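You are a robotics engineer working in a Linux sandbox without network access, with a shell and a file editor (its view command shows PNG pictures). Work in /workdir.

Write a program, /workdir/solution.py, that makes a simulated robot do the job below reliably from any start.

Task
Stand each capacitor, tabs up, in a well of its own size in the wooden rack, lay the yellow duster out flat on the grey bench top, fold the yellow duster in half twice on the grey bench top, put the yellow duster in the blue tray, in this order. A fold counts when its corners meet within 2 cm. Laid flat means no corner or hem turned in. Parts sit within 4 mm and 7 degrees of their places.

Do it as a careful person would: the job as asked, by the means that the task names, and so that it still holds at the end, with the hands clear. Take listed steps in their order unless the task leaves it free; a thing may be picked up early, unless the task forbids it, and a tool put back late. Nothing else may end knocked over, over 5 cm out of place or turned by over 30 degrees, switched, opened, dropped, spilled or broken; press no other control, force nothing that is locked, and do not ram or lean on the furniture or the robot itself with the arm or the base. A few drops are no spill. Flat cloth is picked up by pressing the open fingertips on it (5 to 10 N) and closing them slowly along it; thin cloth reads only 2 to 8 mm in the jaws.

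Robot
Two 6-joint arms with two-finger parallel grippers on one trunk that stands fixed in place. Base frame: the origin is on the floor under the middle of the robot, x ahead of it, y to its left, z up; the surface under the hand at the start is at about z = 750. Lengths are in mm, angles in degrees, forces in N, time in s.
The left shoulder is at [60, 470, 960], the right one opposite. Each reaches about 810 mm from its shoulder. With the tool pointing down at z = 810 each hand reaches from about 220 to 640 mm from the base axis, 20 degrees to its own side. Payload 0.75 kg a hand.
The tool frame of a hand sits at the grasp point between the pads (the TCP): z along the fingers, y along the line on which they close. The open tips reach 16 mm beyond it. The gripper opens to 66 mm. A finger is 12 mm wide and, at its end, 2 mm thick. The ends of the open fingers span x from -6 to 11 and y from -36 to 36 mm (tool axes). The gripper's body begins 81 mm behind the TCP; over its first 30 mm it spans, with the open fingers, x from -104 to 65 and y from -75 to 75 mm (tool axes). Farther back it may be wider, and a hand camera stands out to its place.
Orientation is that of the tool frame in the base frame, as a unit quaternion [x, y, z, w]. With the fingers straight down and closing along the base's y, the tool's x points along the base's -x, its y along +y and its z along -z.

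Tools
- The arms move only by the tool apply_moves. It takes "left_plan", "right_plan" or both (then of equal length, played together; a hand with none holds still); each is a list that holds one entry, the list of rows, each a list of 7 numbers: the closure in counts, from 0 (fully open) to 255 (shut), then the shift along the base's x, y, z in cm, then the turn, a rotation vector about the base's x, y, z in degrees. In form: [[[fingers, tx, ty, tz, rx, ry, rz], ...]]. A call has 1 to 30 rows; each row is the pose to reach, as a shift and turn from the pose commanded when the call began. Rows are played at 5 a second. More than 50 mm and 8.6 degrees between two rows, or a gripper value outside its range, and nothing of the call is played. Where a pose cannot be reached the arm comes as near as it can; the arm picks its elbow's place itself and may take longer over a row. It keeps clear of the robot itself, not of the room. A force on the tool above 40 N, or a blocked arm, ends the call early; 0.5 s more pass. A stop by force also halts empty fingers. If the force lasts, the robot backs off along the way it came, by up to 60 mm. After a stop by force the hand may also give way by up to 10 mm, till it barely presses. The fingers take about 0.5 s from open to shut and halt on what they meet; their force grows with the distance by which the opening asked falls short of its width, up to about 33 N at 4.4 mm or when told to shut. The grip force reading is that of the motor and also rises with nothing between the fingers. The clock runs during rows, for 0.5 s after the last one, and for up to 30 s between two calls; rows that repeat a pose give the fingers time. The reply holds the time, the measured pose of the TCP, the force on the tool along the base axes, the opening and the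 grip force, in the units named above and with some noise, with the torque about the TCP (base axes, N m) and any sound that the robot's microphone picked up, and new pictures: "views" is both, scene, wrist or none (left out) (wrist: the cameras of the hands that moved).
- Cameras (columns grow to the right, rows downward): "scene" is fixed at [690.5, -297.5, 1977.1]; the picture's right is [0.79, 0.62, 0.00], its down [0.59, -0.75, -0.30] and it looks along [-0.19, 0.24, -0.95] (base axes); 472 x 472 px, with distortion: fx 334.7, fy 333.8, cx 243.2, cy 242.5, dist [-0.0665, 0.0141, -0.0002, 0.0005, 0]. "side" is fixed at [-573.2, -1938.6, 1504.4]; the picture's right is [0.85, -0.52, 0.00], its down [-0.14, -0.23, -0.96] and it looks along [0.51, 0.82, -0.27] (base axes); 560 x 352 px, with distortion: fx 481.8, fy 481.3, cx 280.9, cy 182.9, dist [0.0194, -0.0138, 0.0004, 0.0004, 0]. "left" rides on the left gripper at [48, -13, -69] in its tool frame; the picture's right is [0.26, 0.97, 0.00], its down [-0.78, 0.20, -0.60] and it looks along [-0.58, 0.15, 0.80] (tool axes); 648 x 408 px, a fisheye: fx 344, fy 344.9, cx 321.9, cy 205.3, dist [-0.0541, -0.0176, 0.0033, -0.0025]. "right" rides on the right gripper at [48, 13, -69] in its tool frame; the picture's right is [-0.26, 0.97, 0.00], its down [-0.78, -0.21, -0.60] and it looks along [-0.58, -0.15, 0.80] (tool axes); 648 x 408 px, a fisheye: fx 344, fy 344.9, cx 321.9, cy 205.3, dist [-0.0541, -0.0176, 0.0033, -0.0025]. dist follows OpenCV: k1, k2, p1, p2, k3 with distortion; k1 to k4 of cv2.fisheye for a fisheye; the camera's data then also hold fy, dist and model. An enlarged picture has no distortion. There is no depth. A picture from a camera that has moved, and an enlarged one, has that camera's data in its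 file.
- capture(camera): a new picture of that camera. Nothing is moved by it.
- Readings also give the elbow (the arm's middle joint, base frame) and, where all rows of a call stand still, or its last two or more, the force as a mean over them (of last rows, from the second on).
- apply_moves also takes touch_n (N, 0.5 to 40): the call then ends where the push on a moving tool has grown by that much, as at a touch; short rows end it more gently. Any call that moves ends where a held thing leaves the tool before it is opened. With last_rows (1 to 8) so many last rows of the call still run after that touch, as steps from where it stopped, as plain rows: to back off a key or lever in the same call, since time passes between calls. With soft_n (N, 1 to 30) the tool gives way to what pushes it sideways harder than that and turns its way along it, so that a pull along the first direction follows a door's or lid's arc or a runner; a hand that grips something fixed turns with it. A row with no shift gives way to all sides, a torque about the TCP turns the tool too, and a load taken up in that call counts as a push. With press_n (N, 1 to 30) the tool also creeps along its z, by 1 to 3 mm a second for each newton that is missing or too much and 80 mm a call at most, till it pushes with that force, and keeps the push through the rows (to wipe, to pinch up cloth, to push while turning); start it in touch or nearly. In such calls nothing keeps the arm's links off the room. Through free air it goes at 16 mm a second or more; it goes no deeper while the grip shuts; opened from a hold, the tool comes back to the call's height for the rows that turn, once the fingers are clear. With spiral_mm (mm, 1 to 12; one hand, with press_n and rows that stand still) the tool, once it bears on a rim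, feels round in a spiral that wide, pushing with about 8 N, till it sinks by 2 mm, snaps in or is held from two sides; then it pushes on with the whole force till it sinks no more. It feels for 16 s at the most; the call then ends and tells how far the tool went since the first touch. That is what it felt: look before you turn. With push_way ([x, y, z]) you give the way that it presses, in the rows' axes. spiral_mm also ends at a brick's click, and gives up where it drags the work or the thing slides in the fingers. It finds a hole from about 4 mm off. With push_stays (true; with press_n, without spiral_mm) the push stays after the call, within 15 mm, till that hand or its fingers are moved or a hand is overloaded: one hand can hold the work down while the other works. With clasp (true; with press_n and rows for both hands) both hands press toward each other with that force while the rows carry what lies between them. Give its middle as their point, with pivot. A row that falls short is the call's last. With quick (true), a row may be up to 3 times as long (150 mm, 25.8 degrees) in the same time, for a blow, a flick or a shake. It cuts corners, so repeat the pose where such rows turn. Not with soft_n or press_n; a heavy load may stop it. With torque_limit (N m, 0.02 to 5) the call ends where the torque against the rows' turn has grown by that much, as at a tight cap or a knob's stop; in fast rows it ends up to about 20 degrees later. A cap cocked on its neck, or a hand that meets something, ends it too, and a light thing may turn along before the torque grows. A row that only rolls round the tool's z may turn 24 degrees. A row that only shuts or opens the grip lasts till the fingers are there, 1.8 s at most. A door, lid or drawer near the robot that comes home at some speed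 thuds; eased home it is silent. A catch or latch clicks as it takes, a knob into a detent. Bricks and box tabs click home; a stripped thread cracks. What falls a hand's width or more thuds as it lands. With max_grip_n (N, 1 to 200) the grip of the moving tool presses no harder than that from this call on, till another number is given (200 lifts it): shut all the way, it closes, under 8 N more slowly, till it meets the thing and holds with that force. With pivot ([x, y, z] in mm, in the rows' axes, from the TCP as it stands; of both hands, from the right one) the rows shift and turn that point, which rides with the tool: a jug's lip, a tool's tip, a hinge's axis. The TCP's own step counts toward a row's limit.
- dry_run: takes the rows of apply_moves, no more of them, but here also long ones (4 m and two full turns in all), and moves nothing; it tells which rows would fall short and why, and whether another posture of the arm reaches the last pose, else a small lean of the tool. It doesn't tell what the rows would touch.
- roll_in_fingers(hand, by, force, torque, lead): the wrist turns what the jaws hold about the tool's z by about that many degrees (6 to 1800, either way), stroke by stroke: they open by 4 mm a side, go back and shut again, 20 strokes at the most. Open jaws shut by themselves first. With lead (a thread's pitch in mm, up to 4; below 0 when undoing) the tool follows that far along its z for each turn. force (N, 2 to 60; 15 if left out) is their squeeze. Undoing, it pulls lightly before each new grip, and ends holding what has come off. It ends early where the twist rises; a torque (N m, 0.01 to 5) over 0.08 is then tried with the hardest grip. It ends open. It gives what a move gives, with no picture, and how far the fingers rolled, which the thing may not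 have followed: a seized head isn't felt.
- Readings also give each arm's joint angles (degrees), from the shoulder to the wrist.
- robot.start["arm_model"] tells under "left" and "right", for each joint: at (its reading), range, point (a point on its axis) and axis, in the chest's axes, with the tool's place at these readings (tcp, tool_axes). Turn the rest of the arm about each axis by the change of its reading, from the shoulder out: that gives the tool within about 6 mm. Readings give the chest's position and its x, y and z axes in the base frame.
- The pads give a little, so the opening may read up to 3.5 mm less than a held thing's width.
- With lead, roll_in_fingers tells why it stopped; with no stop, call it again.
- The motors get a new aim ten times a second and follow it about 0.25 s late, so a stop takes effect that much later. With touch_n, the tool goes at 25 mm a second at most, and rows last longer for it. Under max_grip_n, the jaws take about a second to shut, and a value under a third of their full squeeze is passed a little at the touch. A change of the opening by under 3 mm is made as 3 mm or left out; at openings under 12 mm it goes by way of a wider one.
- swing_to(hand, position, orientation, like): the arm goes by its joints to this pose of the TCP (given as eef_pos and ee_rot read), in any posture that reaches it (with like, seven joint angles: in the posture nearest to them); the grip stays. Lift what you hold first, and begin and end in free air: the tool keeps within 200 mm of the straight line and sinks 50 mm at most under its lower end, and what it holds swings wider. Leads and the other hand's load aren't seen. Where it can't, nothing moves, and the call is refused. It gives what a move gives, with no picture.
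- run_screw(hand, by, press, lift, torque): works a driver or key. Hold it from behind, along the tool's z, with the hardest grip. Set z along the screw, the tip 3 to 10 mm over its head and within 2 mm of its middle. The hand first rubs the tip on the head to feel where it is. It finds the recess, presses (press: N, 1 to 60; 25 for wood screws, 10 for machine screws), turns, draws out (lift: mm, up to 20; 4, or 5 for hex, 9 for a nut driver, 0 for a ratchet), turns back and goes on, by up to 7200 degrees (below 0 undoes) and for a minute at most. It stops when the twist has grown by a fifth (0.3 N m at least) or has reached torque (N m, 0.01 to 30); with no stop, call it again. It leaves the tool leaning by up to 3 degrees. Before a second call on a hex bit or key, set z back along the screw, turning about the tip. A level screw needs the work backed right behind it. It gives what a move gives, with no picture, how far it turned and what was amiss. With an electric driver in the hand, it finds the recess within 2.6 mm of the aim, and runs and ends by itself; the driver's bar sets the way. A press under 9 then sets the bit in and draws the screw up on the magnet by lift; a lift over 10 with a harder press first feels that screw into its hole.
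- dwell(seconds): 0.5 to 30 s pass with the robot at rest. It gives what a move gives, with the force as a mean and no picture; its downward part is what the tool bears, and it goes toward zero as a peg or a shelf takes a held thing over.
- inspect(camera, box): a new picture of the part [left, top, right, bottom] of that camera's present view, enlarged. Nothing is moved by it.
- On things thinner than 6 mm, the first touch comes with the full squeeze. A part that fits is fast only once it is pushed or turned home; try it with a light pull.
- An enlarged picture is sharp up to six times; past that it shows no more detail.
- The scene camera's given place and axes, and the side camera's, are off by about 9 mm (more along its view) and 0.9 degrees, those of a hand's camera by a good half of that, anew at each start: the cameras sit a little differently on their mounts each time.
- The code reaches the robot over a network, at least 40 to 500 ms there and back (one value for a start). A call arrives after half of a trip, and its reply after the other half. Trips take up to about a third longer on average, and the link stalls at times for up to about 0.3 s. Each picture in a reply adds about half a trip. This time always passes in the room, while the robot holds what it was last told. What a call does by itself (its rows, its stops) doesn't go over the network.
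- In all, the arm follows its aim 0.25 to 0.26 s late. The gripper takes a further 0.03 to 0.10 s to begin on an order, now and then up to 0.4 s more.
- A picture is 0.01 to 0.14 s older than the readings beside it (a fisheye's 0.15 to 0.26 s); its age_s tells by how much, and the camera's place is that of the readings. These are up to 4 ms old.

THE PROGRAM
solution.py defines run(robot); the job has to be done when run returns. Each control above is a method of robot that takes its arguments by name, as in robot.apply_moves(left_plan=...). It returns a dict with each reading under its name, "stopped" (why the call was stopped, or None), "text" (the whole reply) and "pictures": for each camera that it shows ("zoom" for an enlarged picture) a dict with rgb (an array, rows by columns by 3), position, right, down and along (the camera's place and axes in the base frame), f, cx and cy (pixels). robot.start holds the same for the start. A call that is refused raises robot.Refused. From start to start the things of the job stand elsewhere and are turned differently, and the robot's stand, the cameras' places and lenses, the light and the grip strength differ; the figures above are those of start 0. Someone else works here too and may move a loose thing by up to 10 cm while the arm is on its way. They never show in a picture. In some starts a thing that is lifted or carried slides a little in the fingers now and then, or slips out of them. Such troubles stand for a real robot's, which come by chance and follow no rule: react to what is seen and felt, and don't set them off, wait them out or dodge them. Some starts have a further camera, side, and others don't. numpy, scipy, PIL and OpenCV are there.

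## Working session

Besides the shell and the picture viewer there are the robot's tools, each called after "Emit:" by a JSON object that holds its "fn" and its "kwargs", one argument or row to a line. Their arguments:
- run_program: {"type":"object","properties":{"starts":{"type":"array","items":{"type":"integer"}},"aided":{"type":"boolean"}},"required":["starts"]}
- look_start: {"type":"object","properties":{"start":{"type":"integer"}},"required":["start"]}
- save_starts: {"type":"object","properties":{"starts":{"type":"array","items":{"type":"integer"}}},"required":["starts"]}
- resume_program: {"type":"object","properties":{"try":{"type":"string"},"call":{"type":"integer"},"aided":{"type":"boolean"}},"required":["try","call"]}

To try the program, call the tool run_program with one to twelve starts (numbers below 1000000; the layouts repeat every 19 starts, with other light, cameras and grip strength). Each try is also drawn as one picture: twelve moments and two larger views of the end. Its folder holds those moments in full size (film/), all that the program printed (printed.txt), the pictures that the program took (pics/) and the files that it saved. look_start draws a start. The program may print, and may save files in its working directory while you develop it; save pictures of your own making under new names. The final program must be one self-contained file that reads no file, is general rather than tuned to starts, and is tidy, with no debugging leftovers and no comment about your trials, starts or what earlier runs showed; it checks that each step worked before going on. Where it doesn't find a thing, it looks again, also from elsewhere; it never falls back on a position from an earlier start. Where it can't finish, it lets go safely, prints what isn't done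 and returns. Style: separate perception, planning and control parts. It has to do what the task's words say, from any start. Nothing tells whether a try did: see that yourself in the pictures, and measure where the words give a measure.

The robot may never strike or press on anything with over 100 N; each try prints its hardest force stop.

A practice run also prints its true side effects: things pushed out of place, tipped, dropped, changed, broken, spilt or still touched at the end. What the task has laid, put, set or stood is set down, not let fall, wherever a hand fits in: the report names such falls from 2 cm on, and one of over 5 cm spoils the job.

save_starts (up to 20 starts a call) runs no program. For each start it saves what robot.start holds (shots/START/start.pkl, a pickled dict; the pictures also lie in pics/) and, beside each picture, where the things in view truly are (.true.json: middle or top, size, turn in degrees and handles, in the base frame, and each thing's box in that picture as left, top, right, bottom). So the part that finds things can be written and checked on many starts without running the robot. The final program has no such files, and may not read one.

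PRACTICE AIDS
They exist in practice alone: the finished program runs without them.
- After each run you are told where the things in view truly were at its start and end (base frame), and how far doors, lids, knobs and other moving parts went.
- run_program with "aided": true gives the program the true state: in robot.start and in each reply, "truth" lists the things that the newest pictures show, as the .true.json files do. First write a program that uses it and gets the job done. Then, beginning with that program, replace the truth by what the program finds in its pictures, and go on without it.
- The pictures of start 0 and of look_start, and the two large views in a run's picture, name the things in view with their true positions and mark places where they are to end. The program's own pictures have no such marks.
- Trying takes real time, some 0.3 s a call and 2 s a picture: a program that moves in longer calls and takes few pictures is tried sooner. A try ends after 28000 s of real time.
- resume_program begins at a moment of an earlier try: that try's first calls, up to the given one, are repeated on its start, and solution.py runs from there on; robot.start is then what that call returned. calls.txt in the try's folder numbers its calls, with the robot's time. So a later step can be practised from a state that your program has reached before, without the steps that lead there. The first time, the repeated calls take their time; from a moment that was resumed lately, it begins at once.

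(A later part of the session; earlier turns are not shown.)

```bash
cd /workdir && cat src/e_duster.py src/f_calibration.py src/g_planning.py
```

```text
# ======================================================================================================
# Perception: the duster
# ======================================================================================================

def cloth_colour(rgb):
    return ramp(-blueness(rgb), 0.12, 0.4)


def stripe_colour(rgb):
    return ramp(-shares(rgb)[0], -0.8, -0.6)


@dataclass(eq=False)
class Corner:
    """A corner of the duster's outline; `sides` lead away from it, and `likeness` tells if the pattern suits a true one."""
    point: np.ndarray
    sides: np.ndarray
    likeness: float

    @property
    def inward(self):
        return unit(self.sides.sum(0))

    @property
    def true(self):
        return self.likeness > 0.6


class Footprint:
    """The duster as it lies on a level, from pictures and their masks; each picture fills in what those before it hide."""

    def __init__(self, pictures, grid):
        self.grid, self.seen = grid, np.zeros(grid.points.shape[:2], bool)
        self.rgb = np.full(grid.points.shape, GREY, np.float32)
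        for view, hidden in pictures:
            new = (view.sample(grid.points, ~hidden) > 0.99) & ~self.seen
            self.rgb[new] = view.sample(grid.points, smooth(view.rgb, 0.5))[new]
            self.seen |= new
        cloth = cv2.morphologyEx((cloth_colour(self.rgb) > 0.5).astype(np.uint8), cv2.MORPH_OPEN, np.ones((3, 3)))
        contours = [each for each in cv2.findContours(cloth, cv2.RETR_EXTERNAL, cv2.CHAIN_APPROX_NONE)[0]
                    if cv2.contourArea(each) * grid.step ** 2 > 600 and self._yellow_within(each)]
        self.cloth = cv2.drawContours(np.zeros_like(cloth), contours, -1, 1, cv2.FILLED) > 0
        self.outlines = [grid.point(each[:, 0]) for each in contours]

    def _yellow_within(self, contour):
        inside = cv2.drawContours(np.zeros(self.seen.shape, np.uint8), [contour], -1, 1, cv2.FILLED) > 0
        return np.mean(blueness(self.rgb[inside]) < -0.42) > 0.2

    @property
    def points(self):
        return self.grid.points[self.cloth]

    @property
    def area(self):
        return self.cloth.sum() * self.grid.step ** 2

    def value(self, image, points):
        return values_at(image, self.grid.cell(points), 0.0)

    def unseen_border(self):
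        """Points of the outline at which the duster may go on out of sight."""
        points = np.vstack(self.outlines + [np.zeros((0, 3))])
        return points[self.value(cv2.erode(self.seen.astype(np.uint8), np.ones((5, 5)), borderValue=0), points) < 0.5]

    def _likeness(self, point, sides):
        u, v = np.meshgrid(np.arange(2.0, 64.0), np.arange(2.0, 64.0))
        points = point + u[..., None] * sides[0] + v[..., None] * sides[1]
        shown = self.value(self.cloth, points) > 0.99
        if shown.mean() < 0.6:
            return 0.0
        stripes = self.value(stripe_colour(self.rgb), points)[shown]
        patterns = [smooth(((u + a) % CHECK < STRIPE) | ((v + b) % CHECK < STRIPE), 2.0)[shown]
                    for a, b in itertools.product((0, STRIPE), repeat=2)]
        return max(unit(stripes - stripes.mean()) @ unit(pattern - pattern.mean()) for pattern in patterns)

    def _corner_at(self, line, index):
        reach = np.linalg.norm(line - line[index], axis=1)
        arms = []
        for way in (-1, 1):
            run = (index + way * np.arange(min(len(line), int(60 / self.grid.step)))) % len(line)
            run = run[:np.argmax(np.r_[reach[run], np.inf] > 32)]
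            points = line[run[reach[run] > 6]]
            if len(points) < 8:
                return None
            _, spread, axes = np.linalg.svd(points - points.mean(0), full_matrices=False)
            if spread[1] > 1.3 * np.sqrt(len(points)) or self.value(self.seen, points + 3 * unit(line[index] - line.mean(0))).mean() < 0.6:
                return None
            arms.append((points.mean(0), axes[0] * np.sign(axes[0] @ (points.mean(0) - line[index]))))
        (first, first_way), (second, second_way) = arms
        if abs(first_way @ second_way) > 0.45:
            return None
        sides = np.array([first_way, second_way])
        point = first + first_way * np.linalg.solve((sides * [[1], [-1]]).T[:2], (second - first)[:2])[0]
        if np.linalg.norm(point - line[index]) > 9 or self.value(self.cloth, (point + 15 * sides.sum(0))[None])[0] < 0.5:
            return None
        return Corner(point, sides, self._likeness(point, sides))

    def corners(self):
        """The outline's square corners, the truest first."""
        found, span = [], int(20 / self.grid.step)
        for line in self.outlines:
            sharpness = np.sum(unit(np.roll(line, span, 0) - line) * unit(np.roll(line, -span, 0) - line), 1)
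            for index in np.argsort(-sharpness):
                if sharpness[index] < -0.6:
                    break
                if sharpness[index] >= sharpness.take(np.arange(index - span // 2, index + span // 2), mode='wrap').max():
                    corner = self._corner_at(line, index)
                    if corner is not None and all(flat_distance(corner.point, other.point) > 10 for other in found):
                        found.append(corner)
        return sorted(found, key=lambda corner: -corner.likeness)

# ======================================================================================================
# Calibration: where the hands and the cameras truly are
# ======================================================================================================

class ArmModel:
    """An arm's true geometry: its readings corrected for joint offsets, sag, base tilt and the camera's seat."""
    OFFSETS, SAG, BASE, SEAT, FLANGE = slice(0, 6), slice(6, 12), slice(12, 18), slice(18, 24), slice(24, 27)
    SPREADS = np.array([1.5, 1.5, 1.5, 3, 3, 3] + [1e-4, 0.03, 0.05, 0.1, 0.1, 1e-4]
                       + [1, 1, 1, 0.5, 0.5, 1e-4] + [5, 5, 6, 0.5, 0.5, 0.5] + [1, 1, 0.7])

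    def __init__(self, side, start):
        self.chain = Chain(start['arm_model'][side], np.array(start['chest position']))
        self.mount = inverse(self.chain.tool) @ View(start['pictures'][side]).pose
        self.errors = np.zeros(len(self.SPREADS))

    def _base(self):
        foot = make_pose(self.chain.points[0])
        return foot @ small_pose(self.errors[self.BASE]) @ inverse(foot)

    def _slack(self, torques):
        return np.radians(self.errors[self.OFFSETS] + self.errors[self.SAG] * torques)

    def tool(self, joints, torques=None):
        torques = self.chain.weight_torques(joints) if torques is None else torques
        return self._base() @ self.chain.pose(joints + self._slack(torques)) @ make_pose(self.errors[self.FLANGE])

    @property
    def seat(self):
        """The camera's pose in the tool frame."""
        return make_pose(self.errors[self.SEAT][:3]) @ self.mount @ small_pose(np.r_[0, 0, 0, self.errors[self.SEAT][3:]])

    def joints_for(self, pose, seed=None):
        """The joint readings at which the tool truly has this pose, or None."""
        pose = inverse(self._base()) @ pose @ make_pose(-self.errors[self.FLANGE])
        joints = self.chain.direct(pose) if seed is None else self.chain.backward(pose, seed + self._slack(0.0))
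        return None if joints is None else joints - self._slack(self.chain.weight_torques(joints))

    def joints_behind(self, view, seed):
        """The joint readings that go with a picture of this hand's camera."""
        joints = self.chain.backward(view.pose @ inverse(self.mount), seed)
        return seed if joints is None else joints


@dataclass
class RackShot:
    """The rack as seen from one camera; `model` and `joints` are None for the scene camera."""
    model: object
    joints: object
    in_camera: np.ndarray
    weight: np.ndarray

    @staticmethod
    def of(model, joints, in_camera, information):
        floor = np.diag(np.array([0.2, 0.2, 0.2, 0.05, 0.05, 0.05]) ** 2)
        spread = 0.3 * np.linalg.inv(information) + floor
        return RackShot(model, joints, in_camera, np.linalg.cholesky(np.linalg.inv(spread)).T)


def calibrate(shots, fingers, scene_pose, rack):
    """Sets the arms' errors so that all shots agree; gives the scene camera's pose, the rack's, and the shots that fit.

    `fingers` holds, for each arm's model, a view of its camera and the pixels of the fingertips in it.
    """
    models, count = list(fingers), len(ArmModel.SPREADS)
    spreads = np.r_[np.tile(ArmModel.SPREADS, len(models)), [7, 7, 12, 0.9, 0.9, 0.9], [50, 50, 0.1]]
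    torques = [None if shot.model is None else shot.model.chain.weight_torques(shot.joints) for shot in shots]

    def unpack(scaled):
        values = scaled * spreads
        for i, model in enumerate(models):
            model.errors = values[i * count:(i + 1) * count]
        return scene_pose @ small_pose(values[-9:-3]), rack @ level_pose(values[-3], values[-2], 0, values[-1])

    def misfits(scaled):
        scene, place = unpack(scaled)
        parts = []
        for shot, torque, counts in zip(shots, torques, trusted):
            camera = scene if shot.model is None else shot.model.tool(shot.joints, torque) @ shot.model.seat
            parts.append(counts * shot.weight @ pose_change(inverse(camera @ shot.in_camera) @ place))
        for model, (view, pixels) in fingers.items():
            if pixels is not None:
                parts.append((view.placed(model.seat).project(FINGER_CORNER * [[1, -1, 1], [1, 1, 1]]) - pixels).ravel())
        return np.concatenate(parts + [scaled])

    scaled, trusted = np.zeros(len(spreads)), np.ones(len(shots), bool)
    while True:
        scaled = least_squares(misfits, scaled, max_nfev=5).x
        sizes = np.sqrt(np.mean(misfits(scaled)[:6 * len(shots)].reshape(-1, 6) ** 2, 1))
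        if sizes.max() < 2.5:
            return (*unpack(scaled), trusted)
        trusted[sizes.argmax()] = False


# ======================================================================================================
# Planning: what is in the way, and poses that keep clear of it
# ======================================================================================================

STAND_FRONT, STAND_TOP_Z = 178.0, 832.0      # the robot's own stand


def box_surface(low, high, spacing):
    axes = [np.linspace(a, b, int((b - a) / spacing) + 2) for a, b in zip(low, high)]
    points = np.stack(np.meshgrid(*axes), -1).reshape(-1, 3)
    return points[np.any(np.isclose(points, low) | np.isclose(points, high), 1)]


def finger_points(opening):
    """Points on the two fingers, in the tool frame."""
    depth, across, face, side = (part.ravel() for part in np.meshgrid(
        [16, 8, 0, -10, -20, -32, -45, -60], np.linspace(-1, 1, 5), [0, 1], [-1, 1]))
    width, thickness = np.interp(depth, (-45, 16), (23, 7)), np.interp(depth, (-45, 16), (18, 3))
    return np.stack([2 + across * width, side * (opening / 2 + face * thickness), depth], 1)


HAND_BODY = np.vstack([box_surface(low, high, 18) for low, high in (
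    ((-26, -76, -110), (26, 76, -64)), ((28, -34, -100), (68, 34, -55)),
    ((-116, -25, -140), (-60, 25, -84)), ((-42, -42, -225), (42, 42, -110)))])


def hand_points(opening):
    return np.vstack([finger_points(opening), HAND_BODY])


def distance_to_block(points, top, size):
    """From a block that stands on the bench; `top` is the pose of the middle of its upper face."""
    local = carry(inverse(top), points)
    return outside(np.c_[np.abs(local[:, :2]) - size[:2] / 2, local[:, 2]])


@dataclass
class Room:
    """What is known of the things on the bench."""
    bench: np.ndarray = None
    card: np.ndarray = None
    tray: np.ndarray = None
    rack: np.ndarray = None
    capacitors: list = field(default_factory=list)

    @property
    def wall(self):
        return self.bench[1, 3] + BENCH_SIZE[1] / 2 + WALL_GAP

    def well_floor(self, well):
        return carry(self.rack, WELLS[well][1]) - WELL_DEPTH * UP

    def free_wells(self, kind):
        taken = [each.well for each in self.capacitors]
        return [well for well, (size, _) in enumerate(WELLS) if size == kind and well not in taken]

    def loose_capacitors(self):
        return [each for each in self.capacitors if each.well is None]

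    def place_rack(self, pose):
        self.rack = pose
        for each in self.capacitors:
            if each.well is not None:
                each.pose = make_pose(self.well_floor(each.well))

    def open_bench(self, points):
        """Which points lie on the bench, but not under the rack or the card."""
        return (within(carry(inverse(self.bench), points), BENCH_SIZE, 5) & (self.furniture_gaps(points) > WALL_GAP - 5)
                & ~within(carry(inverse(self.rack), points), RACK_SIZE, 5))

    def furniture_gaps(self, points):
        """Each point's distance from the wall, the robot's stand and the instruction card."""
        gaps = np.minimum(self.wall - points[:, 1], outside(np.c_[points[:, 0] - STAND_FRONT, points[:, 2] - STAND_TOP_Z]))
        if self.card is not None:
            local = carry(inverse(self.card), points)
            front = local @ unit((-CARD_SIZE[2], 0, CARD_RIDGE))
            gaps = np.minimum(gaps, outside(np.c_[front, np.abs(local[:, 1]) - CARD_SIZE[1] / 2]))
        return gaps

    def thing_gaps(self, points, spared=()):
        """Each point's distance from the rack, the tray and the capacitors, but for those `spared`."""
        gaps = [distance_to_block(points, getattr(self, name), size)
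                for name, size in (('rack', RACK_SIZE), ('tray', TRAY_SIZE))
                if getattr(self, name) is not None and not any(name is other for other in spared)]
        gaps += [each.distances(points) for each in self.capacitors if not any(each is other for other in spared)]
        return np.min(gaps + [np.full(len(points), np.inf)], 0)

    def clearance(self, pose, opening=FULL_OPENING, spared=()):
        """How near a hand comes to anything; the furniture's place is less sure, so it counts as nearer."""
        points = carry(pose, hand_points(opening))
        return min(self.furniture_gaps(points).min() - 8, self.thing_gaps(points, spared).min(),
                   carry(pose, HAND_BODY)[:, 2].min() - BENCH_Z)


def ease_of(model, pose):
    """How many degrees the arm is from a limit, from full stretch or from a straight wrist at this pose."""
    joints = model.joints_for(pose)
    if joints is None:
        return -1.0
    return float(np.degrees(min(model.chain.margin(joints), joints[2] - np.radians(12), joints[4] - np.radians(6))))


def viewing_pose(model, target, axes, distance, ahead=14.0):
    """The pose from which the hand's camera sees `target` so many degrees ahead of the fingers' direction."""
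    way = np.array([-np.sin(np.radians(ahead)), 0.0, np.cos(np.radians(ahead))])
    return make_pose(target - axes @ (model.seat[:3, 3] * (1, 0, 1) + distance * way), axes)


# Yaw, lean, roll, the camera's distance, and how far ahead of the fingers the rack appears.
SURVEY_STAGES = (
    ('left', ((-25, -3, 0, 420, 42), (0, -5, 0, 420, 42), (30, -3, 0, 420, 42), (65, 10, 0, 390, 38))),
    ('left', ((35, 25, 10, 290, 14), (30, 5, -22, 270, 14), (0, 3, 0, 270, 14), (-30, 5, 18, 270, 14), (-15, 28, 0, 290, 14),
              (5, 12, 0, 290, 30))),
    ('right', ((65, 25, 0, 470, 30), (85, 10, 0, 480, 42), (45, 22, 22, 480, 36), (70, 32, -20, 560, 34),
               (100, 22, 15, 600, 44), (60, 18, 25, 640, 48), (80, 38, 0, 600, 28), (78, 12, -12, 700, 52))))
SURVEY_FLOOR_Z = 895.0


def survey_poses(room, model, ways):
    """Varied poses from which a hand's camera sees the rack."""
    poses = []
    for yaw, lean, roll, distance, ahead in ways:
        for more in itertools.product((0, 40, 80, 120), (0, 10, 20), (0, 20)):
            pose = viewing_pose(model, room.rack[:3, 3], tool_axes(yaw + more[2], lean + more[1], roll), distance + more[0], ahead)
            pose = lifted(pose, max(0.0, SURVEY_FLOOR_Z - pose[2, 3]))
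            if ease_of(model, pose) > 8 and room.clearance(pose) > 30:
                poses.append(pose)
                break
    return poses


def resting_pose(side):
    return make_pose((260, 500, 1040) if side == 'left' else (280, -440, 1020), tool_axes())


def arm_solids(model, joints):
    """Point sets whose hulls hold the arm."""
    _, _, (_, shoulder, elbow, _, wrist, _) = model.chain.forward(joints)
    ball = 42 * unit(box_surface((-1, -1, -1), (1, 1, 1), 1.5))
    tool = model.tool(joints)
    return [np.vstack([shoulder + ball, elbow + ball]), np.vstack([elbow + ball, wrist + ball]),
            carry(tool, HAND_BODY), carry(tool, finger_points(FULL_OPENING))]


def hidden_by_fingers(view, tool, opening):
    """Mask of what the hand's own fingers, and the lens's rim, hide in its camera's picture."""
    pixels = np.stack(np.meshgrid(*map(np.arange, view.size)), -1)
    hidden = np.linalg.norm(pixels - view.centre, axis=-1) > (318 if view.model == 'fisheye' else np.inf)
    for side in (-1, 1):
        outline_of_finger = [(x, side * (opening / 2 + y), z) for z, xs, ys in ((17.5, (-5, 9), (-0.5, 4)), (-50, (-23, 27), (4, 34)))
                             for x in xs for y in ys]
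        hidden |= view.covered_by(carry(tool, outline_of_finger))
    return hidden


GRIP_DEPTH = 14.0                            # of the pads, below a capacitor's lid
GRIP_ROOM, RELEASE_ROOM = 14.0, 8.0          # by how much the fingers open wider than a capacitor


def upright_hold(kind, lean):
    """The pose in the tool frame of an upright capacitor that is taken with this lean."""
    axes = tool_axes(0, lean)
    return inverse(make_pose((kind.height - GRIP_DEPTH) * UP - axes @ PAD, axes))


def hand_for(held, foot, yaw):
    """The hand's pose that stands a held capacitor on `foot`."""
    return level_pose(*foot, np.radians(yaw)) @ inverse(held)


def best_yaw(room, model, capacitor, held, foot, room_to_open):
    """The merit and the yaw of the best way to come down on `foot` with this hold; the yaw is None if there is no way."""
    best, opening = (-np.inf, None), 2 * capacitor.kind.radius + room_to_open
    natural = np.degrees(bearing(foot - model.chain.shoulder)) / 2
    for yaw in sorted(np.arange(-120.0, 121.0, 10.0), key=lambda yaw: abs(yaw - natural)):
        pose, detour = hand_for(held, foot, yaw), 0.06 * abs(yaw - natural)
        if 9.0 - detour <= best[0]:
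            break
        gap = min(room.clearance(lifted(pose, height), opening, (capacitor,)) for height in (0, 20, 45))
        if gap > 1.5:
            ease = min(ease_of(model, lifted(pose, height)) for height in (-5, 110))
            merit = min(gap, 9.0) - detour - 0.3 * max(0.0, 20 - ease)
            if ease > 4 and merit > best[0]:
                best = (merit, yaw)
    return best


def plan_transfer(room, model, capacitor, well):
    """Merit, lean and yaw for taking a capacitor such that it can be stood in this well; None if there is no way."""
    plans = []
    for lean in (0.0, 10.0, 20.0, 28.0, 36.0):
        held = upright_hold(capacitor.kind, lean)
        first, yaw = best_yaw(room, model, capacitor, held, capacitor.foot, GRIP_ROOM)
        second, _ = best_yaw(room, model, capacitor, held, room.well_floor(well), RELEASE_ROOM)
        if np.isfinite(first + second):
            plans.append((first + second - 0.1 * lean, lean, yaw))
            if plans[-1][0] > 14:
                break
    return max(plans, default=None)


def next_transfer(room, model):
    """The capacitor to take next, its well, and the lean and yaw of the grip; those near the rack go first."""
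    best = None
    for capacitor in sorted(room.loose_capacitors(), key=lambda each: flat_distance(each.foot, room.rack[:3, 3])):
        for well in room.free_wells(capacitor.kind):
            plan = plan_transfer(room, model, capacitor, well) if capacitor.upright else None
            if plan is not None:
                if best is None or plan[0] > best[0]:
                    best = (plan[0], capacitor, well, *plan[1:])
                break
        if best is not None and best[0] > 11:
            break
    return None if best is None else best[1:]


def free_spots(room, capacitor, near):
    """Places on the bench where a capacitor can stand with room round it, the nearest first."""
    front = room.bench[0, 3] - BENCH_SIZE[0] / 2
    spots = at_height(np.array(list(itertools.product(np.arange(front + 45, 560, 20), np.arange(280, room.wall - 90, 20)))), BENCH_Z)
    spots = spots[np.minimum(room.thing_gaps(spots + 20 * UP, (capacitor,)), room.furniture_gaps(spots)) > capacitor.kind.radius + 25]
    return spots[np.argsort(flat_distance(spots, near))]


def scouting_poses(room, model, shift):
    """Poses from which the left hand's camera sees its half of the bench, and the rack from several sides."""
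    poses, front = [], room.bench[0, 3] - BENCH_SIZE[0] / 2
    places = [((front + 25, room.wall - back), 0, -10) for back in (490, 330, 170)]
    places += [(room.rack[:2, 3] + offset, yaw, 0) for offset, yaw in (((-60, 90), -10), ((20, -10), 0), ((-70, -110), 15))]
    for place, yaw, lean in places:
        for back, more in ((0, 0), (40, 5), (80, 10), (120, 20), (170, 30)):
            x, y = np.asarray(place) + shift[:2] - (back, 0)
            pose = make_pose((max(x, 250), min(y, room.wall - 130), 985.0), tool_axes(yaw, lean + more))
            if ease_of(model, pose) > 8 and room.clearance(pose) > 25:
                poses.append(pose)
                break
    return poses


def least_gap(room, start, end, points, spared):
    """How near these points of the tool frame come to anything on the straight way between two poses."""
    count = int(np.linalg.norm(end[:3, 3] - start[:3, 3]) / 15) + 5
    swept = np.vstack([carry(blend(start, end, share), points) for share in np.linspace(0, 1, count)])
    return min(room.thing_gaps(swept, spared).min(), room.furniture_gaps(swept).min() + 6)


def route_over(room, start, end, points, spared=(), floor=0.0):
    """Poses that lead up from `start`, across as low as is safe but not under `floor`, and down to `end`."""
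    for height in max(min(start[2, 3], end[2, 3]), floor) + np.arange(0.0, 200.0, 12.0):
        first, second = (lifted(pose, max(0.0, height - pose[2, 3])) for pose in (start, end))
        if least_gap(room, first, second, points, spared) > 14:
            break
    return [first, second, end]
```

```bash
cd /workdir && cat src/j_survey.py src/k_racking.py
```

```text
# ======================================================================================================
# The job: looking round
# ======================================================================================================

def hidden_by_arms(rig, view):
    return np.any([view.covered_by(solid) for arm in rig.arms for solid in arm_solids(arm.model, arm.joints)], 0)


def hand_view(rig, arm):
    """A picture from a hand's camera and the mask of what its fingers hide."""
    view = rig.look(arm)
    return view, hidden_by_fingers(view, arm.pose, arm.opening)


def rack_points(rack, margin=15.0):
    return carry(rack, box_corners(RACK_SIZE + 2 * margin))


def find_furniture(rig, room):
    scene = rig.overview()
    room.bench = find_bench(scene)
    room.card = find_card(scene, room.bench)
    room.tray = find_tray(scene, level_pose(500, 0, BENCH_Z + TRAY_SIZE[2], 0), 400, 88)


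def hidden_by_capacitors(room, view):
    return np.any([view.covered_by(each.hull(1.5)) for each in room.capacitors] + [np.zeros(view.rgb.shape[:2], bool)], 0)


def rack_from_above(rig, room):
    """Finds the rack with the scene camera; gives that camera's shot of it."""
    view = rig.overview()
    rough = search_rack(view, level_pose(520, 200, RACK_TOP_Z, -np.pi / 2), 320, 88, hidden_by_arms(rig, view))
    view = rig.overview(rack_points(rough, 25))
    hidden = hidden_by_arms(rig, view)
    room.place_rack(search_rack(view, rough, 12, 4, hidden))
    hidden |= hidden_by_capacitors(room, view)
    level, free = (fit_rack(view, room.rack, level, hidden) for level in (True, False))
    if level is None or free is None or not free.sure:
        raise Trouble('the scene camera does not show the rack')
    room.place_rack(level.pose)
    return RackShot.of(None, None, inverse(rig.scene_pose) @ free.pose, free.information)


def photograph_rack(rig, room, arm, ways):
    """Takes one hand round the rack; gives its shots of the rack, and each whole picture with the joints behind it."""
    shots, pictures = [], []
    for pose in survey_poses(room, arm.model, ways):
        rig.go(arm, pose)
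        view, hidden = hand_view(rig, arm)
        pictures.append((view, arm.joints))
        rough = aim_at_rack(view, room.rack, hidden)
        if np.linalg.norm(view.position - rough[:3, 3]) > 350:
            view = rig.look(arm, rack_points(rough))
        for _ in range(2):
            sighting = fit_rack(view, rough, level=False, hidden=hidden_by_fingers(view, arm.pose, arm.opening))
            if sighting is not None and sighting.support > 150 and sighting.share > 0.65:
                shots.append(RackShot.of(arm.model, arm.joints, inverse(arm.pose @ arm.model.seat) @ sighting.pose, sighting.information))
                break
            rough = rough if sighting is None else sighting.pose
    return shots, pictures


def calibrate_on_rack(rig, room):
    """Calibrates both arms and the scene camera, in stages; gives the left hand's views."""
    rig.move({arm: [resting_pose(arm.side)] for arm in rig.arms})
    find_furniture(rig, room)
    shots, pictures, fingers = [rack_from_above(rig, room)], {arm: [] for arm in rig.arms}, {}
    for side, ways in SURVEY_STAGES:
        arm = getattr(rig, side)
        if arm is rig.right:
            rig.go(rig.left, lifted(rig.left.pose, max(0.0, 960 - rig.left.position[2])), resting_pose('left'))
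        new_shots, new_pictures = photograph_rack(rig, room, arm, ways)
        if len(new_shots) < len(ways) / 2:
            raise Trouble(f'the {side} hand does not see the rack')
        shots, pictures[arm] = shots + new_shots, pictures[arm] + new_pictures
        views = [view.placed(arm.model.mount) for view, _ in pictures[arm]]
        fingers[arm.model] = (views[0], find_fingertips(views))
        rig.scene_pose, room.rack, trusted = calibrate(shots, fingers, rig.scene_given, room.rack)
        if not trusted[0] or trusted.mean() < 0.75:
            raise Trouble('the cameras do not agree on the rack')
        if ways is SURVEY_STAGES[0][1]:
            find_furniture(rig, room)
    rig.go(rig.right, resting_pose('right'))
    rack = room.rack
    rack_from_above(rig, room)
    if separation(rack, room.rack)[0] > 3:
        raise Trouble('the rack has been moved')
    find_furniture(rig, room)
    model = rig.left.model
    return [view.placed(model.tool(joints) @ model.seat) for view, joints in pictures[rig.left]]


def survey(rig):
    """Finds the fixed things and calibrates the robot; gives the room and the left hand's views of it."""
    room = Room()
    for _ in range(3):
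        try:
            return room, calibrate_on_rack(rig, room)
        except Trouble as trouble:
            print(f'Looking round again: {trouble}.')
    raise Trouble('the robot could not be calibrated on the rack')


# ======================================================================================================
# The job: the capacitors
# ======================================================================================================

TRAVEL_Z = 875.0                             # an empty hand at this height passes over everything that stands


def travel(rig, room, arm, pose):
    """Takes an empty hand to a pose, over the things on the bench."""
    rig.go(arm, *route_over(room, arm.pose, pose, hand_points(FULL_OPENING), floor=TRAVEL_Z))


def track_rack(room, view, hidden):
    """Corrects the rack's pose from a picture; tells whether that shows it about where it was."""
    sighting = fit_rack(view, room.rack, level=True, hidden=hidden | hidden_by_capacitors(room, view))
    if sighting is None or not sighting.sure:
        return False
    change = pose_change(inverse(room.rack) @ sighting.pose)[[0, 1, 5]]
    x, y, yaw = np.linalg.solve(sighting.information + np.diag([4.0, 4.0, 20.0]), sighting.information @ change)
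    room.place_rack(room.rack @ level_pose(x, y, 0, np.radians(yaw)))
    return True


def list_capacitors(room, views, masks):
    """Replaces what is known of the capacitors by what these views show."""
    middle = level_pose(room.bench[0, 3] - 100, room.wall - 330, BENCH_Z, 0)
    found = find_standing(views, masks, middle, (500, 660))
    seated = find_standing(views, masks, lifted(room.rack, -WELL_DEPTH), RACK_SIZE + 30)
    room.capacitors = []
    for well, (kind, _) in enumerate(WELLS):
        if any(each.kind == kind and flat_distance(each.foot, room.well_floor(well)) < 5 for _, each in seated):
            room.capacitors.append(Capacitor(kind, make_pose(room.well_floor(well)), well))
    for _, each in found:
        if room.open_bench(each.foot[None])[0] and sum(other.kind == each.kind for other in room.capacitors) < 2:
            room.capacitors.append(each)


def scout(rig, room, turn_number):
    """Looks for the rack and all capacitors anew; each turn looks from somewhat other places."""
    arm, pictures = rig.left, []
    arm.closure = 0.0
    for pose in scouting_poses(room, arm.model, 35 * min(turn_number, 1) * heading(2.4 * turn_number)):
        travel(rig, room, arm, pose)
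        pictures.append(hand_view(rig, arm))
    if not any([track_rack(room, view, hidden) for view, hidden in pictures[::-1]][:3]):
        rig.go(arm, resting_pose('left'))
        rack_from_above(rig, room)
    list_capacitors(room, *zip(*pictures))


def sight_standing(rig, arm, capacitor):
    """Looks at a capacitor from just above it; gives its foot, or None if it isn't there."""
    view, hidden = hand_view(rig, arm)
    found = find_standing([view], [hidden], make_pose(capacitor.foot), (110, 110), (capacitor.kind,), step=1.0)
    near = [each for score, each in found if score > 0.3 and flat_distance(each.foot, capacitor.foot) < 8]
    return fit_standing(view, near[0], hidden) if near else None


def holds(arm, kind):
    return -4.5 < arm.opening - 2 * kind.radius < 2.5 and arm.grip_force > 8


def take_capacitor(rig, room, capacitor, lean, yaw):
    """Grips an upright capacitor; gives the hold."""
    arm, kind = rig.left, capacitor.kind
    held = upright_hold(kind, lean)
    arm.closure = closure_for(2 * kind.radius + GRIP_ROOM)
    travel(rig, room, arm, lifted(hand_for(held, capacitor.foot, yaw), 48))
    foot = sight_standing(rig, arm, capacitor)
    if foot is None:
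        raise Trouble(f'the {kind.name} capacitor is not where it was')
    capacitor.pose = make_pose(foot)
    grip = hand_for(held, foot, yaw)
    rig.go(arm, lifted(grip, 30), grip, speed=80)
    rig.settle(arm, grip, tolerance=2.0, tries=2)
    rig.grip({arm: 0.0}, rows=4)
    if not holds(arm, kind):
        raise Trouble(f'the fingers missed the {kind.name} capacitor')
    arm.friction.expect_new_load()
    view, hidden = hand_view(rig, arm)
    held = shifted(held, (inverse(arm.pose) @ make_pose(foot) - held)[:3, 3] * (1, 0, 1))
    return Hold(kind, held, view.placed(arm.model.seat), hidden)


def carry_capacitor(rig, room, capacitor, hold, foot, yaw):
    """Carries a capacitor till its foot is there, and looks; tells if it has stayed fast, and if the rack is in its place."""
    arm = rig.left
    points = np.vstack([hand_points(arm.opening), Capacitor(hold.kind, hold.pose).hull(4)])
    rig.go(arm, *route_over(room, arm.pose, hand_for(hold.pose, foot, yaw), points, (capacitor,)), speed=120)
    view, hidden = hand_view(rig, arm)
    if not holds(arm, hold.kind):
        raise Trouble(f'the {hold.kind.name} capacitor has slipped out')
    slide = hold.update(view.placed(arm.model.seat))
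    capacitor.pose = arm.pose @ hold.pose
    return slide < 2, track_rack(room, view, hidden)


def let_go(rig, capacitor):
    arm = rig.left
    rig.grip({arm: 2 * capacitor.kind.radius + RELEASE_ROOM}, rows=2)
    arm.friction.expect_new_load()
    rig.go(arm, lifted(arm.pose, 50), speed=100, free=False)


def stand_in_well(rig, room, capacitor, hold, well):
    """Lowers a held capacitor into a well; if it meets the rim, it is lifted and aimed anew."""
    arm, misses, rack_sought = rig.left, 0, False
    for _ in range(12):
        _, yaw = best_yaw(room, arm.model, capacitor, hold.pose, room.well_floor(well), RELEASE_ROOM)
        if yaw is None:
            raise Trouble(f'there is no way into the {hold.kind.name} well')

        def over_rim(height):
            aside = (misses > 1) * 1.5 * heading(2.4 * misses)
            return hand_for(hold.pose, room.well_floor(well) + aside + (WELL_DEPTH + height) * UP, yaw)

        fast, rack_seen = carry_capacitor(rig, room, capacitor, hold, room.well_floor(well) + (WELL_DEPTH + 20) * UP, yaw)
        if not rack_seen and not rack_sought:
            carry_capacitor(rig, room, capacitor, hold, np.array([300.0, room.wall - 200, TRAVEL_Z]), yaw)
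            rack_from_above(rig, room)
            rack_sought = True
        elif fast:
            rig.go(arm, over_rim(4), speed=50)
            rig.settle(arm, over_rim(4), tolerance=1.3, tries=3)
            rig.go(arm, over_rim(-7), speed=20, free=False)
            if (arm.pose @ hold.pose)[2, 3] < RACK_TOP_Z - 3.5:
                rig.go(arm, over_rim(-WELL_DEPTH - 1.5), speed=30, free=False)
                if (arm.pose @ hold.pose)[2, 3] < RACK_TOP_Z - WELL_DEPTH + 5:
                    capacitor.well, capacitor.pose = well, make_pose(room.well_floor(well))
                    return let_go(rig, capacitor)
            rig.go(arm, over_rim(20), speed=50, free=False)
            misses, rack_sought = misses + 1, False
    raise Trouble(f'the {hold.kind.name} capacitor does not go into its well')


def set_capacitor_down(rig, room, capacitor, hold):
    """Stands a held capacitor on the nearest free part of the bench."""
    arm = rig.left
    for foot in free_spots(room, capacitor, arm.position):
        _, yaw = best_yaw(room, arm.model, capacitor, hold.pose, foot, RELEASE_ROOM)
        if yaw is not None:
            carry_capacitor(rig, room, capacitor, hold, foot + 20 * UP, yaw)
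            rig.go(arm, hand_for(hold.pose, foot + 6 * UP, yaw), speed=50)
            rig.go(arm, hand_for(hold.pose, foot - 1.5 * UP, yaw), speed=20, free=False)
            capacitor.pose = make_pose(foot)
            return let_go(rig, capacitor)


def back_off(rig, arm):
    """Takes an empty hand straight up, clear of the things on the bench."""
    rig.grip({arm: min(FULL_OPENING, arm.opening + RELEASE_ROOM)})
    rig.go(arm, lifted(arm.pose, max(0.0, TRAVEL_Z - arm.position[2])), speed=80, free=False)


def move_capacitor(rig, room, capacitor, well, lean, yaw):
    """Takes one capacitor to its well; if that fails, the hand ends empty and clear, and the trouble is passed on."""
    arm, hold = rig.left, None
    try:
        hold = take_capacitor(rig, room, capacitor, lean, yaw)
        stand_in_well(rig, room, capacitor, hold, well)
    except Trouble:
        if hold is not None and holds(arm, hold.kind):
            set_capacitor_down(rig, room, capacitor, hold)
        back_off(rig, arm)
        raise


def rack_capacitors(rig, room, views):
    """Stands all capacitors in their wells, and sees that they are there."""
    arm = rig.left
    list_capacitors(room, views, [hidden_by_fingers(view, view.pose @ inverse(arm.model.seat), FULL_OPENING) for view in views])
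    if len(room.capacitors) < len(WELLS):
        scout(rig, room, 0)
    for turn_number in range(8):
        try:
            while (transfer := next_transfer(room, arm.model)) is not None:
                move_capacitor(rig, room, *transfer)
        except Trouble as trouble:
            print(f'Looking again: {trouble}.')
        scout(rig, room, turn_number)
        if not any(room.free_wells(kind) for kind in KINDS):
            return
    raise Trouble('not all capacitors are in their wells')
```

```bash
cd /workdir && cat dev_common.py dev_k0.py dev_k6.py dev_k7.py an32.py build.py off.py
```

```text
import pickle, time, os
np.set_printoptions(precision=2,suppress=True,linewidth=200,sign=' ')
class Spy:
    """Wraps the robot: keeps the newest truth and a log of calls."""
    def __init__(s,robot): s.r=robot; s.start=robot.start; s.Refused=robot.Refused; s.truth={}; s.before=0; s.log=[]; s.last=robot.start; s.t=0; s.note(robot.start)
    def note(s,r):
        for t in r.get('truth') or []:
            if 'capacitor' in t['name'] and 'rack' not in t['name']: continue
            s.truth[t['name']]=t
        if r.get('truth'): s.all=r['truth']
        s.t=r.get('t',s.t)
    def __getattr__(s,name):
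        f=getattr(s.r,name)
        def g(**kw):
            t=time.time(); r=f(**kw); s.note(r); s.last=r
            s.log.append((name,{k:v for k,v in kw.items()},{k:v for k,v in r.items() if k not in('pictures',)},time.time()-t))
            return r
        return g
def save_state(rig,name,**extra):
    r=rig.robot; rig.robot=None
    pickle.dump((rig.__dict__,extra),open(name,'wb')) ; rig.robot=r
def P(p,yaw=0,lean=0,roll=0): return make_pose(p,tool_axes(yaw,lean,roll))
def save_view(v,name): cv2.imwrite(name,np.clip(v.rgb,0,255).astype(np.uint8)[...,::-1])
class _U(pickle.Unpickler):
    def find_class(s,m,n): return globals()[n] if n in globals() and not m.startswith(('numpy','builtins','copyreg','scipy')) else super().find_class(m,n)
class _P(pickle.Pickler):
    def reducer_override(s,o):
        if isinstance(o,type) and globals().get(o.__name__) is o and o.__module__==__name__: return (eval,('__import__("builtins").KLASS["%s"]'%o.__name__,))
        return NotImplemented
import builtins; builtins.KLASS=globals()
def dump(o,name): _P(open(name,'wb')).dump(o)
def load(name): return pickle.load(open(name,'rb'))
def save_state(rig,name,**extra):
    spy=rig.robot; d=dict(rig.__dict__); d.pop('robot')
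    n=getattr(spy,'before',0)+len(spy.log); dump((d,extra,n),name+'.pkl'); print('STATE',name,'call',n,'t',spy.t,'real',round(sum(l[3] for l in spy.log)))
def load_state(robot,name):
    d,extra,n=load(name); rig=Rig.__new__(Rig); rig.__dict__.update(d)
    if robot is not None: rig.robot=Spy(robot); rig.robot.before=n
    return rig,extra
_LOG=[None]
def print(*a,**k):
    if __name__ in('__main__','off') and not os.path.exists('solution.py') or os.getcwd()=='/workdir': return builtins.print(*a,**k)
    if _LOG[0] is None: _LOG[0]=open('log.txt','w')
    builtins.print(*a,**k,file=_LOG[0],flush=True)
FMT={}
def trace(*names):
    for n in names:
        def mk(f,n):
            def g(*a,**k):
                try: r=f(*a,**k)
                except Trouble as e:
                    print(' ',n,'TROUBLE',e,'call',SPY.before+len(SPY.log),'t',SPY.t); raise
                print(' ',n,'call',SPY.before+len(SPY.log),'t',SPY.t,FMT.get(n,lambda r,a:'')(r,a)); return r
            return g
        globals()[n]=mk(globals()[n],n)
TIP=np.array([2.,0,16])
def tp(p,yaw=0,lean=0,roll=0):
    a=tool_axes(yaw,lean,roll); return make_pose(np.asarray(p,float)-a@TIP,a)
def tipof(arm): return carry(arm.pose,TIP)
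def begin(robot,path):
    global SPY,rig,room,L,R,E
    rig,E=load_state(robot,'/workdir/runs/'+path+'.pkl'); SPY=rig.robot; room=E['room']; L,R=rig.arms
    return rig
def gauge():
    if 'T' not in E:
        rig.overview(); rk=SPY.truth['wooden capacitor rack']; tr=SPY.truth['blue tray']
        a=np.array(rk['centre'][:2])-tr['centre'][:2]; b=room.rack[:2,3]-room.tray[:2,3]
        dy=bearing(b)-bearing(a); E['T']=level_pose(*room.rack[:2,3],0,dy)@inverse(level_pose(*rk['centre'][:2],0,0)); print('gauge',pose_change(E['T']))
    return E['T']
def corners(tag='',centre=(450,60),rad=300,side=False):
    T=gauge(); v=rig.overview(at_height(np.array(centre)+circle(rad,8)[0][:,:2],750.)); d=SPY.truth['yellow duster']; c=carry(T,np.array(d['own_corners']))
    print(tag,'call',SPY.before+len(SPY.log),'t',SPY.t,'corners',c.round().astype(int).tolist(),'open',d['lies_open'],'top',d['top_z'],'L',tipof(L).round(),L.opening,'R',tipof(R).round(),R.opening)
    if side: SPY.inspect(camera='side',box=side if side is not True else [150,60,430,340])
    return c
def note(tag):
    r=SPY.last; print('   ',tag,'t',r.get('t'),'stopped',r.get('stopped'),*[f"{s[0]} op {r.get(s+'_gripper_width')} gf {r.get(s+'_gripper_force')} F {r.get(s+'_wrist_force')} tip {tipof(getattr(rig,s)).round(1)}" for s in('left','right')])
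def pinch(spec,opening=36,over=6,rows=6,look=True):
    """spec: arm->(xy,yaw,lean)"""
    for a in spec: a.closure=closure_for(opening)
    at=lambda z:{a:[tp(at_height(np.asarray(p,float)[:2],750+z+5*np.sin(np.radians(abs(l)))),y,l)] for a,(p,y,l) in spec.items()}
    rig.move(at(60)); 
    if look: [rig.look(a) for a in spec]
    rig.move(at(8),speed=100); rig.move(at(-over),speed=30,free=False); note('pressed')
    if look: [rig.look(a) for a in spec]
    rig.grip({a:0 for a in spec},rows=rows); note('closed')
    if SPY.last['stopped']: print(SPY.last['text'])
    if look: [rig.look(a) for a in spec]
def save(name): save_state(rig,name,**E)
def rel(arms,rows,**o):
    """raw rows relative to the command: rows=[(closure,dx,dy,dz mm)]"""
    r=rig._call('apply_moves',**{a.side+'_plan':[[[float(c),x/10,y/10,z/10,0,0,0] for c,x,y,z in rows]] for a in arms},**o)
    for a in arms: a.command=None; a.closure=rows[-1][0]
    return r
def ppinch(spec,opening=36,press=7,rows=5,look=True,hover=60):
    for a in spec: a.closure=closure_for(opening)
    at=lambda z:{a:[tp(at_height(np.asarray(s[0],float)[:2],750+z+5*np.sin(np.radians(abs(s[2])))),*s[1:])] for a,s in spec.items()}
    rig.move(at(hover)); rig.move(at(10),speed=100); rig.move(at(1),speed=30,free=False); note('touch')
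    c0=closure_for(opening)
    rel(spec,[(c0,0,0,0)]*5,press_n=press,push_way=[0,0,-1]); note('pressed')
    if look: [rig.look(a) for a in spec]
    rel(spec,[(c,0,0,0) for c in np.linspace(c0,255,rows+1)[1:]],press_n=press,push_way=[0,0,-1]); note('closed')
    if SPY.last['stopped']: print(SPY.last['text'])
    if look: [rig.look(a) for a in spec]
    rel(spec,[(255,0,0,12),(255,0,0,25)]); note('lifted')
PLAYS=[]
_play0=Rig._play
def _play(s,arms,rows,closures=None,**o):
    r=_play0(s,arms,rows,closures,**o)
    for a in arms:
        if a.command is not None: PLAYS.append((a.side,a.model.chain.backward(a.command,a.joints),a.joints,r[a.side+'_wrist_force'],r[a.side+'_wrist_torque']))
    return r
Rig._play=_play
def save(name): save_state(rig,name,**E); dump(PLAYS,'plays.pkl')
def qpinch(spec,opening=30,over=12,rows=4,look=False,hover=50):
    for a in spec: a.closure=closure_for(opening)
    at=lambda z:{a:[tp(at_height(np.asarray(s[0],float)[:2],752+z+5*np.sin(np.radians(abs(s[2])))),*s[1:])] for a,s in spec.items()}
    rig.move(at(hover)); rig.move(at(6),speed=100); rig.move(at(-over),speed=30,free=False); note('pressed')
    if look: [rig.look(a) for a in spec]
    rig.grip({a:0 for a in spec},rows=rows); note('closed')
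    if SPY.last['stopped']: print(SPY.last['text'])
    if look: [rig.look(a) for a in spec]
    rig.move(at(15),speed=60,free=False)
def low(xy,z,yaw,lean,roll=0):
    """pose whose lowest finger edge is at (xy,z)"""
    a=tool_axes(yaw,lean,roll); return make_pose(np.r_[xy[:2],z]-a@(TIP+[5*np.clip(lean/10,-1,1),0,0]),a)
def jpinch(spec,opening=24,force=8,rows=3,look=False,hover=40,z=751.5,lift=15):
    for a in spec: a.closure=closure_for(opening)
    at=lambda h:{a:low(s[0],z+h,*s[1:]) for a,s in spec.items()}
    ls=lambda d:{a:[p] for a,p in d.items()}
    rig.move(ls(at(hover))); rig.move(ls(at(3)),speed=80); note('over')
    rig.press(at(0),force); note('pressed')
    if look: [rig.look(a) for a in spec]
    rig.grip({a:0 for a in spec},rows=rows); note('closed')
    if SPY.last['stopped']: print(SPY.last['text'])
    if look: [rig.look(a) for a in spec]
    rig.move(ls(at(lift)),speed=60,free=False); note('lifted')
def ls(d): return {a:[p] for a,p in d.items()}
def kpinch(spec,opening=44,force=4,look=False,hover=40,z=751.5,lift=15,slide=1.0):
    """spec: arm->(inner finger xy, outward unit vec, yaw, lean)"""
    for a in spec: a.closure=closure_for(opening)
    at=lambda h,o:{a:low(s[0]+s[1]*(opening/2+slide*(o-opening)/2),z+h,*s[2:]) for a,s in spec.items()}
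    rig.move(ls(at(hover,opening))); rig.move(ls(at(3,opening)),speed=80)
    rig.press({a:[p]*3 for a,p in at(0,opening).items()},force); note('pressed')
    if look: [rig.look(a) for a in spec]
    os_=list(np.arange(opening-5,11,-5))+[0,0,0,0]
    rig.press({a:[at(0,o)[a] for o in os_] for a in spec},force,os_); note('closed')
    if SPY.last['stopped']: print(SPY.last['stopped'])
    if look: [rig.look(a) for a in spec]
    rig.move(ls(at(lift,0)),speed=60,free=False); note('lifted')
def near_pair(c):
    i=np.argsort(c[:,0])[:2]; i=i[np.argsort(c[i,1])]; return c[i[0]],c[i[1]]
def far_pair(c):
    i=np.argsort(c[:,0])[2:]; i=i[np.argsort(c[i,1])]; return c[i[0]],c[i[1]]
def both(path,w,y0=20,**k):
    rig.move({a:[tp((x,y0+s*(w/2+dw),z),-s*yaw,l) for x,z,yaw,l,dw in path] for a,s in((L,1),(R,-1))},free=False,**k)
def away():
    rig.move({a:[lifted(a.pose,60),resting_pose(a.side)] for a in(L,R)})
def edge_pinch(c,opening=40,side=7,depth=9,lean=8,**k):
    r,l=near_pair(c); e=unit(at_height(l-r,0)); n=np.cross(e,UP); yaw=np.degrees(bearing(n))
    a,b=r+e*(side+opening)+n*depth,l-e*(side+opening)+n*depth
    kpinch({R:(a,-e,yaw+5,lean),L:(b,e,yaw-5,lean)},opening=opening,**k)
    return np.linalg.norm(a-b)
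def bis_pinch(c,opening=32,d=8,**k):
    r,l=near_pair(c); e=unit(at_height(l-r,0)); n=np.cross(e,UP); yaw=np.degrees(bearing(n))
    a,b=r+unit(n+e)*(d+opening),l+unit(n-e)*(d+opening)
    kpinch({R:(a,-unit(n+e),yaw+135,9),L:(b,-unit(n-e),yaw-135,9)},opening=opening,**k)
    return np.linalg.norm(a-b)
def spinch(spec,opening=46,force=6,rows=3,look=False,lift=20):
    """spec arm->(xy,yaw,lean)"""
    for a in spec: a.closure=closure_for(opening)
    at=lambda h:{a:low(s[0],751.5+h,*s[1:]) for a,s in spec.items()}
    rig.move(ls(at(45))); rig.move(ls(at(3)),speed=80)
    rig.press({a:[p]*3 for a,p in at(0).items()},force); note('pressed')
    if look: [rig.look(a) for a in spec]
    rig.grip({a:0 for a in spec},rows=rows); note('closed')
    if look: [rig.look(a) for a in spec]
    rig.move(ls(at(lift)),speed=60,free=False); note('lifted')
def two(path,ya,**k):
    rig.move({R:[tp((x0,y,z),yaw0,l0) for x0,x1,y,z,yaw0,l0,yaw1,l1 in path],L:[tp((x1,y,z),yaw1,l1) for x0,x1,y,z,yaw0,l0,yaw1,l1 in path]},free=False,**k)
def run(robot):
    begin(robot,'026_start13/folded')
    c=corners('start',centre=(380,30),rad=190)
    y=35
    spinch({R:((297,y),0,22),L:((450,y),0,2)},look=True)
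    if min(L.opening,R.opening)<1: return
    two([(295,452,y,905,10,22,-10,5),(295,452,-30,905,15,25,-20,15)],0,speed=110); note('up')
    c=corners('up',side=True); [rig.look(a) for a in(L,R)]; save('up')
    two([(295,452,-15,878,15,25,-20,15),(295,452,20,845,15,25,-15,10),(295,452,75,795,20,25,-10,5),(295,452,102,770,25,25,-5,0),(295,452,110,765,25,25,-5,0)],0,speed=100); note('down')
    c=corners('down',centre=(380,30),rad=190); [rig.look(a) for a in(L,R)]; save('down')
    rig.grip({L:30,R:30},rows=1); [rig.look(a) for a in(L,R)]; away()
    c=corners('folded',side=True,centre=(380,30),rad=190); save('folded2')
    spinch({R:((372,104),20,15)},opening=56,look=True)
    rig.go(R,tp((380,90,850),30,10),tp((400,20,915),20,5),tp((450,-170,920),0,0),speed=100,free=False)
    c=corners('carried',side=True); rig.look(R)
    rig.go(R,tp((450,-310,920),0,0),tp((450,-300,885),0,0),tp((450,-265,850),0,0),tp((450,-205,795),0,0),tp((450,-185,775),0,0),speed=100,free=False)
    rig.look(R); rig.grip({R:40}); rig.look(R); rig.go(R,lifted(R.pose,80),P((280,-440,1020)))
    c=corners('tray',side=True,centre=(450,-250),rad=190); save('tray')
from off import *
exec(open('dev_k0.py').read()); 
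rig,E=load_state(None,'runs/022_start13/hang.pkl'); L,R=rig.arms; room=E['room']
from scipy.spatial import cKDTree
def pair_gap(pl,pr): return cKDTree(carry(pl,hand_points(5))).query(carry(pr,hand_points(5)))[0].min()
def chk(path,w):
    for x,z,yaw,l,dw in path:
        ps=[tp((x,20+s*(w/2+dw),z),-s*yaw,l) for s in(1,-1)]
        print((x,z,yaw,l),[round(ease_of(a.model,p)) for a,p in zip((L,R),ps)],[round(room.clearance(p)) for p in ps],round(pair_gap(*ps)), np.degrees(R.model.joints_for(ps[1])).round() if R.model.joints_for(ps[1]) is not None else None)
if __name__=='__main__':
    chk([(450,1150,15,55,0),(245,1140,15,45,0),(630,764,15,35,0),(640,758,15,35,0)],204)
    chk([(300,755,135,0,0),(310,850,115,25,3),(330,1000,90,45,8),(245,1135,90,45,8),(258,1100,90,45,8),(300,1062,90,45,8),(445,930,75,40,8),(578,800,55,34,6),(612,766,45,32,2),(622,758,45,32,0)],224)
import glob,sys
s=''.join(open(f).read() for f in sorted(glob.glob('/workdir/src/*.py')))
open('/workdir/lib.py','w').write(s)
if len(sys.argv)>1:
    if sys.argv[1]=='lib': sys.exit()
    s+='\n'+open('/workdir/dev_common.py').read()+''.join('\n'+open(f).read() for f in sys.argv[1:])
open('/workdir/solution.py','w').write(s.rstrip()+'\n')
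from lib import *
exec(open('/workdir/dev_common.py').read())
from an6 import truth
from mont import mont
def bgr(v): return np.clip(getattr(v,'rgb',v),0,255).astype(np.uint8)[...,::-1].copy()
def dots(im,v,pts,c=(0,0,255),s=1):
    for p in v.project(pts).reshape(-1,2): cv2.circle(im,(int(round((p[0]+.5)*s*8-4)),int(round((p[1]+.5)*s*8-4))),6,c,-1,cv2.LINE_AA,3)
import json,glob,sys
def pic(f):
    d=json.load(open(f[:-4]+'.json')); d['rgb']=cv2.imread(f)[...,::-1]; return d
class Run:
    def __init__(s,run,state='racked',frm=None):
        s.dir='runs/'+run; s.rig,s.E=load_state(None,f'runs/{frm or run}/{state}.pkl'); s.room=s.E['room']
        s.files=sorted(glob.glob(s.dir+'/pics/*.png'),key=lambda f:int(f.split('/')[-1].split('_')[0]))
        s.calls=[l.split() for l in open(s.dir+'/calls.txt')]
        pc=[int(c[0]) for c in s.calls if c[-1] in('capture','inspect')]
        fs=[f for f in s.files if int(f.split('/')[-1].split('_')[0])>0]
        s.bycall=dict(zip(pc[-len(fs):],fs))
    def view(s,f,opening=66):
        if isinstance(f,int): f=s.bycall[f]
        v=View(pic(f)); nm=f.split('_')[-1][:-4]; rig=s.rig
        if nm=='side': return v
        if np.linalg.norm(v.position-rig.scene_given[:3,3])<5:
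            v.rgb*=GREY/bench_colour(v,rig.scene_colour); v=v.placed(rig.scene_pose@inverse(rig.scene_given)@v.pose); v.hidden=np.zeros(v.rgb.shape[:2],bool); v.side='scene'; return v
        arm=getattr(rig,nm); v.rgb*=GREY/bench_colour(v,arm.bench_colour)
        q=arm.model.chain.direct(v.pose@inverse(arm.model.mount)); tool=arm.model.tool(q); v=v.placed(tool@arm.model.seat); v.tool=tool; v.hidden=hidden_by_fingers(v,tool,opening); v.side=nm
        return v
    def views(s,last,n): return [s.view(c) for c in sorted(c for c in s.bycall if c<=last)[-n:]]

def draw_fp(fp,cs=None,h=420):
    im=bgr(fp.rgb); im[~fp.seen]=(90,0,90)
    for o in fp.outlines: cv2.polylines(im,[fp.grid.cell(o).round().astype(np.int32)],True,(255,0,0),1)
    for c in (fp.corners() if cs is None else cs):
        p=tuple(fp.grid.cell(c.point).round().astype(int).tolist())
        for s in c.sides: cv2.line(im,p,tuple(fp.grid.cell(c.point+30*s).round().astype(int).tolist()),(0,255,0) if c.true else (0,0,255),2)
    im=np.ascontiguousarray(im.transpose(1,0,2)[::-1,::-1]); k=h/im.shape[0]; H,W=im.shape[:2]; im=cv2.resize(im,None,fx=k,fy=k,interpolation=cv2.INTER_AREA)
    for c in (fp.corners() if cs is None else cs):
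        x,y=fp.grid.cell(c.point); cv2.putText(im,'%.2f'%c.likeness,(int((W-y)*k)-15,int((H-x)*k)-5),0,.45,(255,255,255),1,cv2.LINE_AA)
    return im
def tile(ims,cols,out='v/a.png'):
    h=max(i.shape[0] for i in ims); w=max(i.shape[1] for i in ims); ims=[cv2.copyMakeBorder(i,0,h-i.shape[0]+2,0,w-i.shape[1]+2,0) for i in ims]
    while len(ims)%cols: ims.append(ims[0]*0)
    cv2.imwrite(out,np.vstack([np.hstack(ims[i:i+cols]) for i in range(0,len(ims),cols)]))
def scene_view(f,rig):
    v=View(pic(f)); v.rgb*=GREY/bench_colour(v,rig.scene_colour); return v.placed(rig.scene_pose@inverse(rig.scene_given)@v.pose)
```

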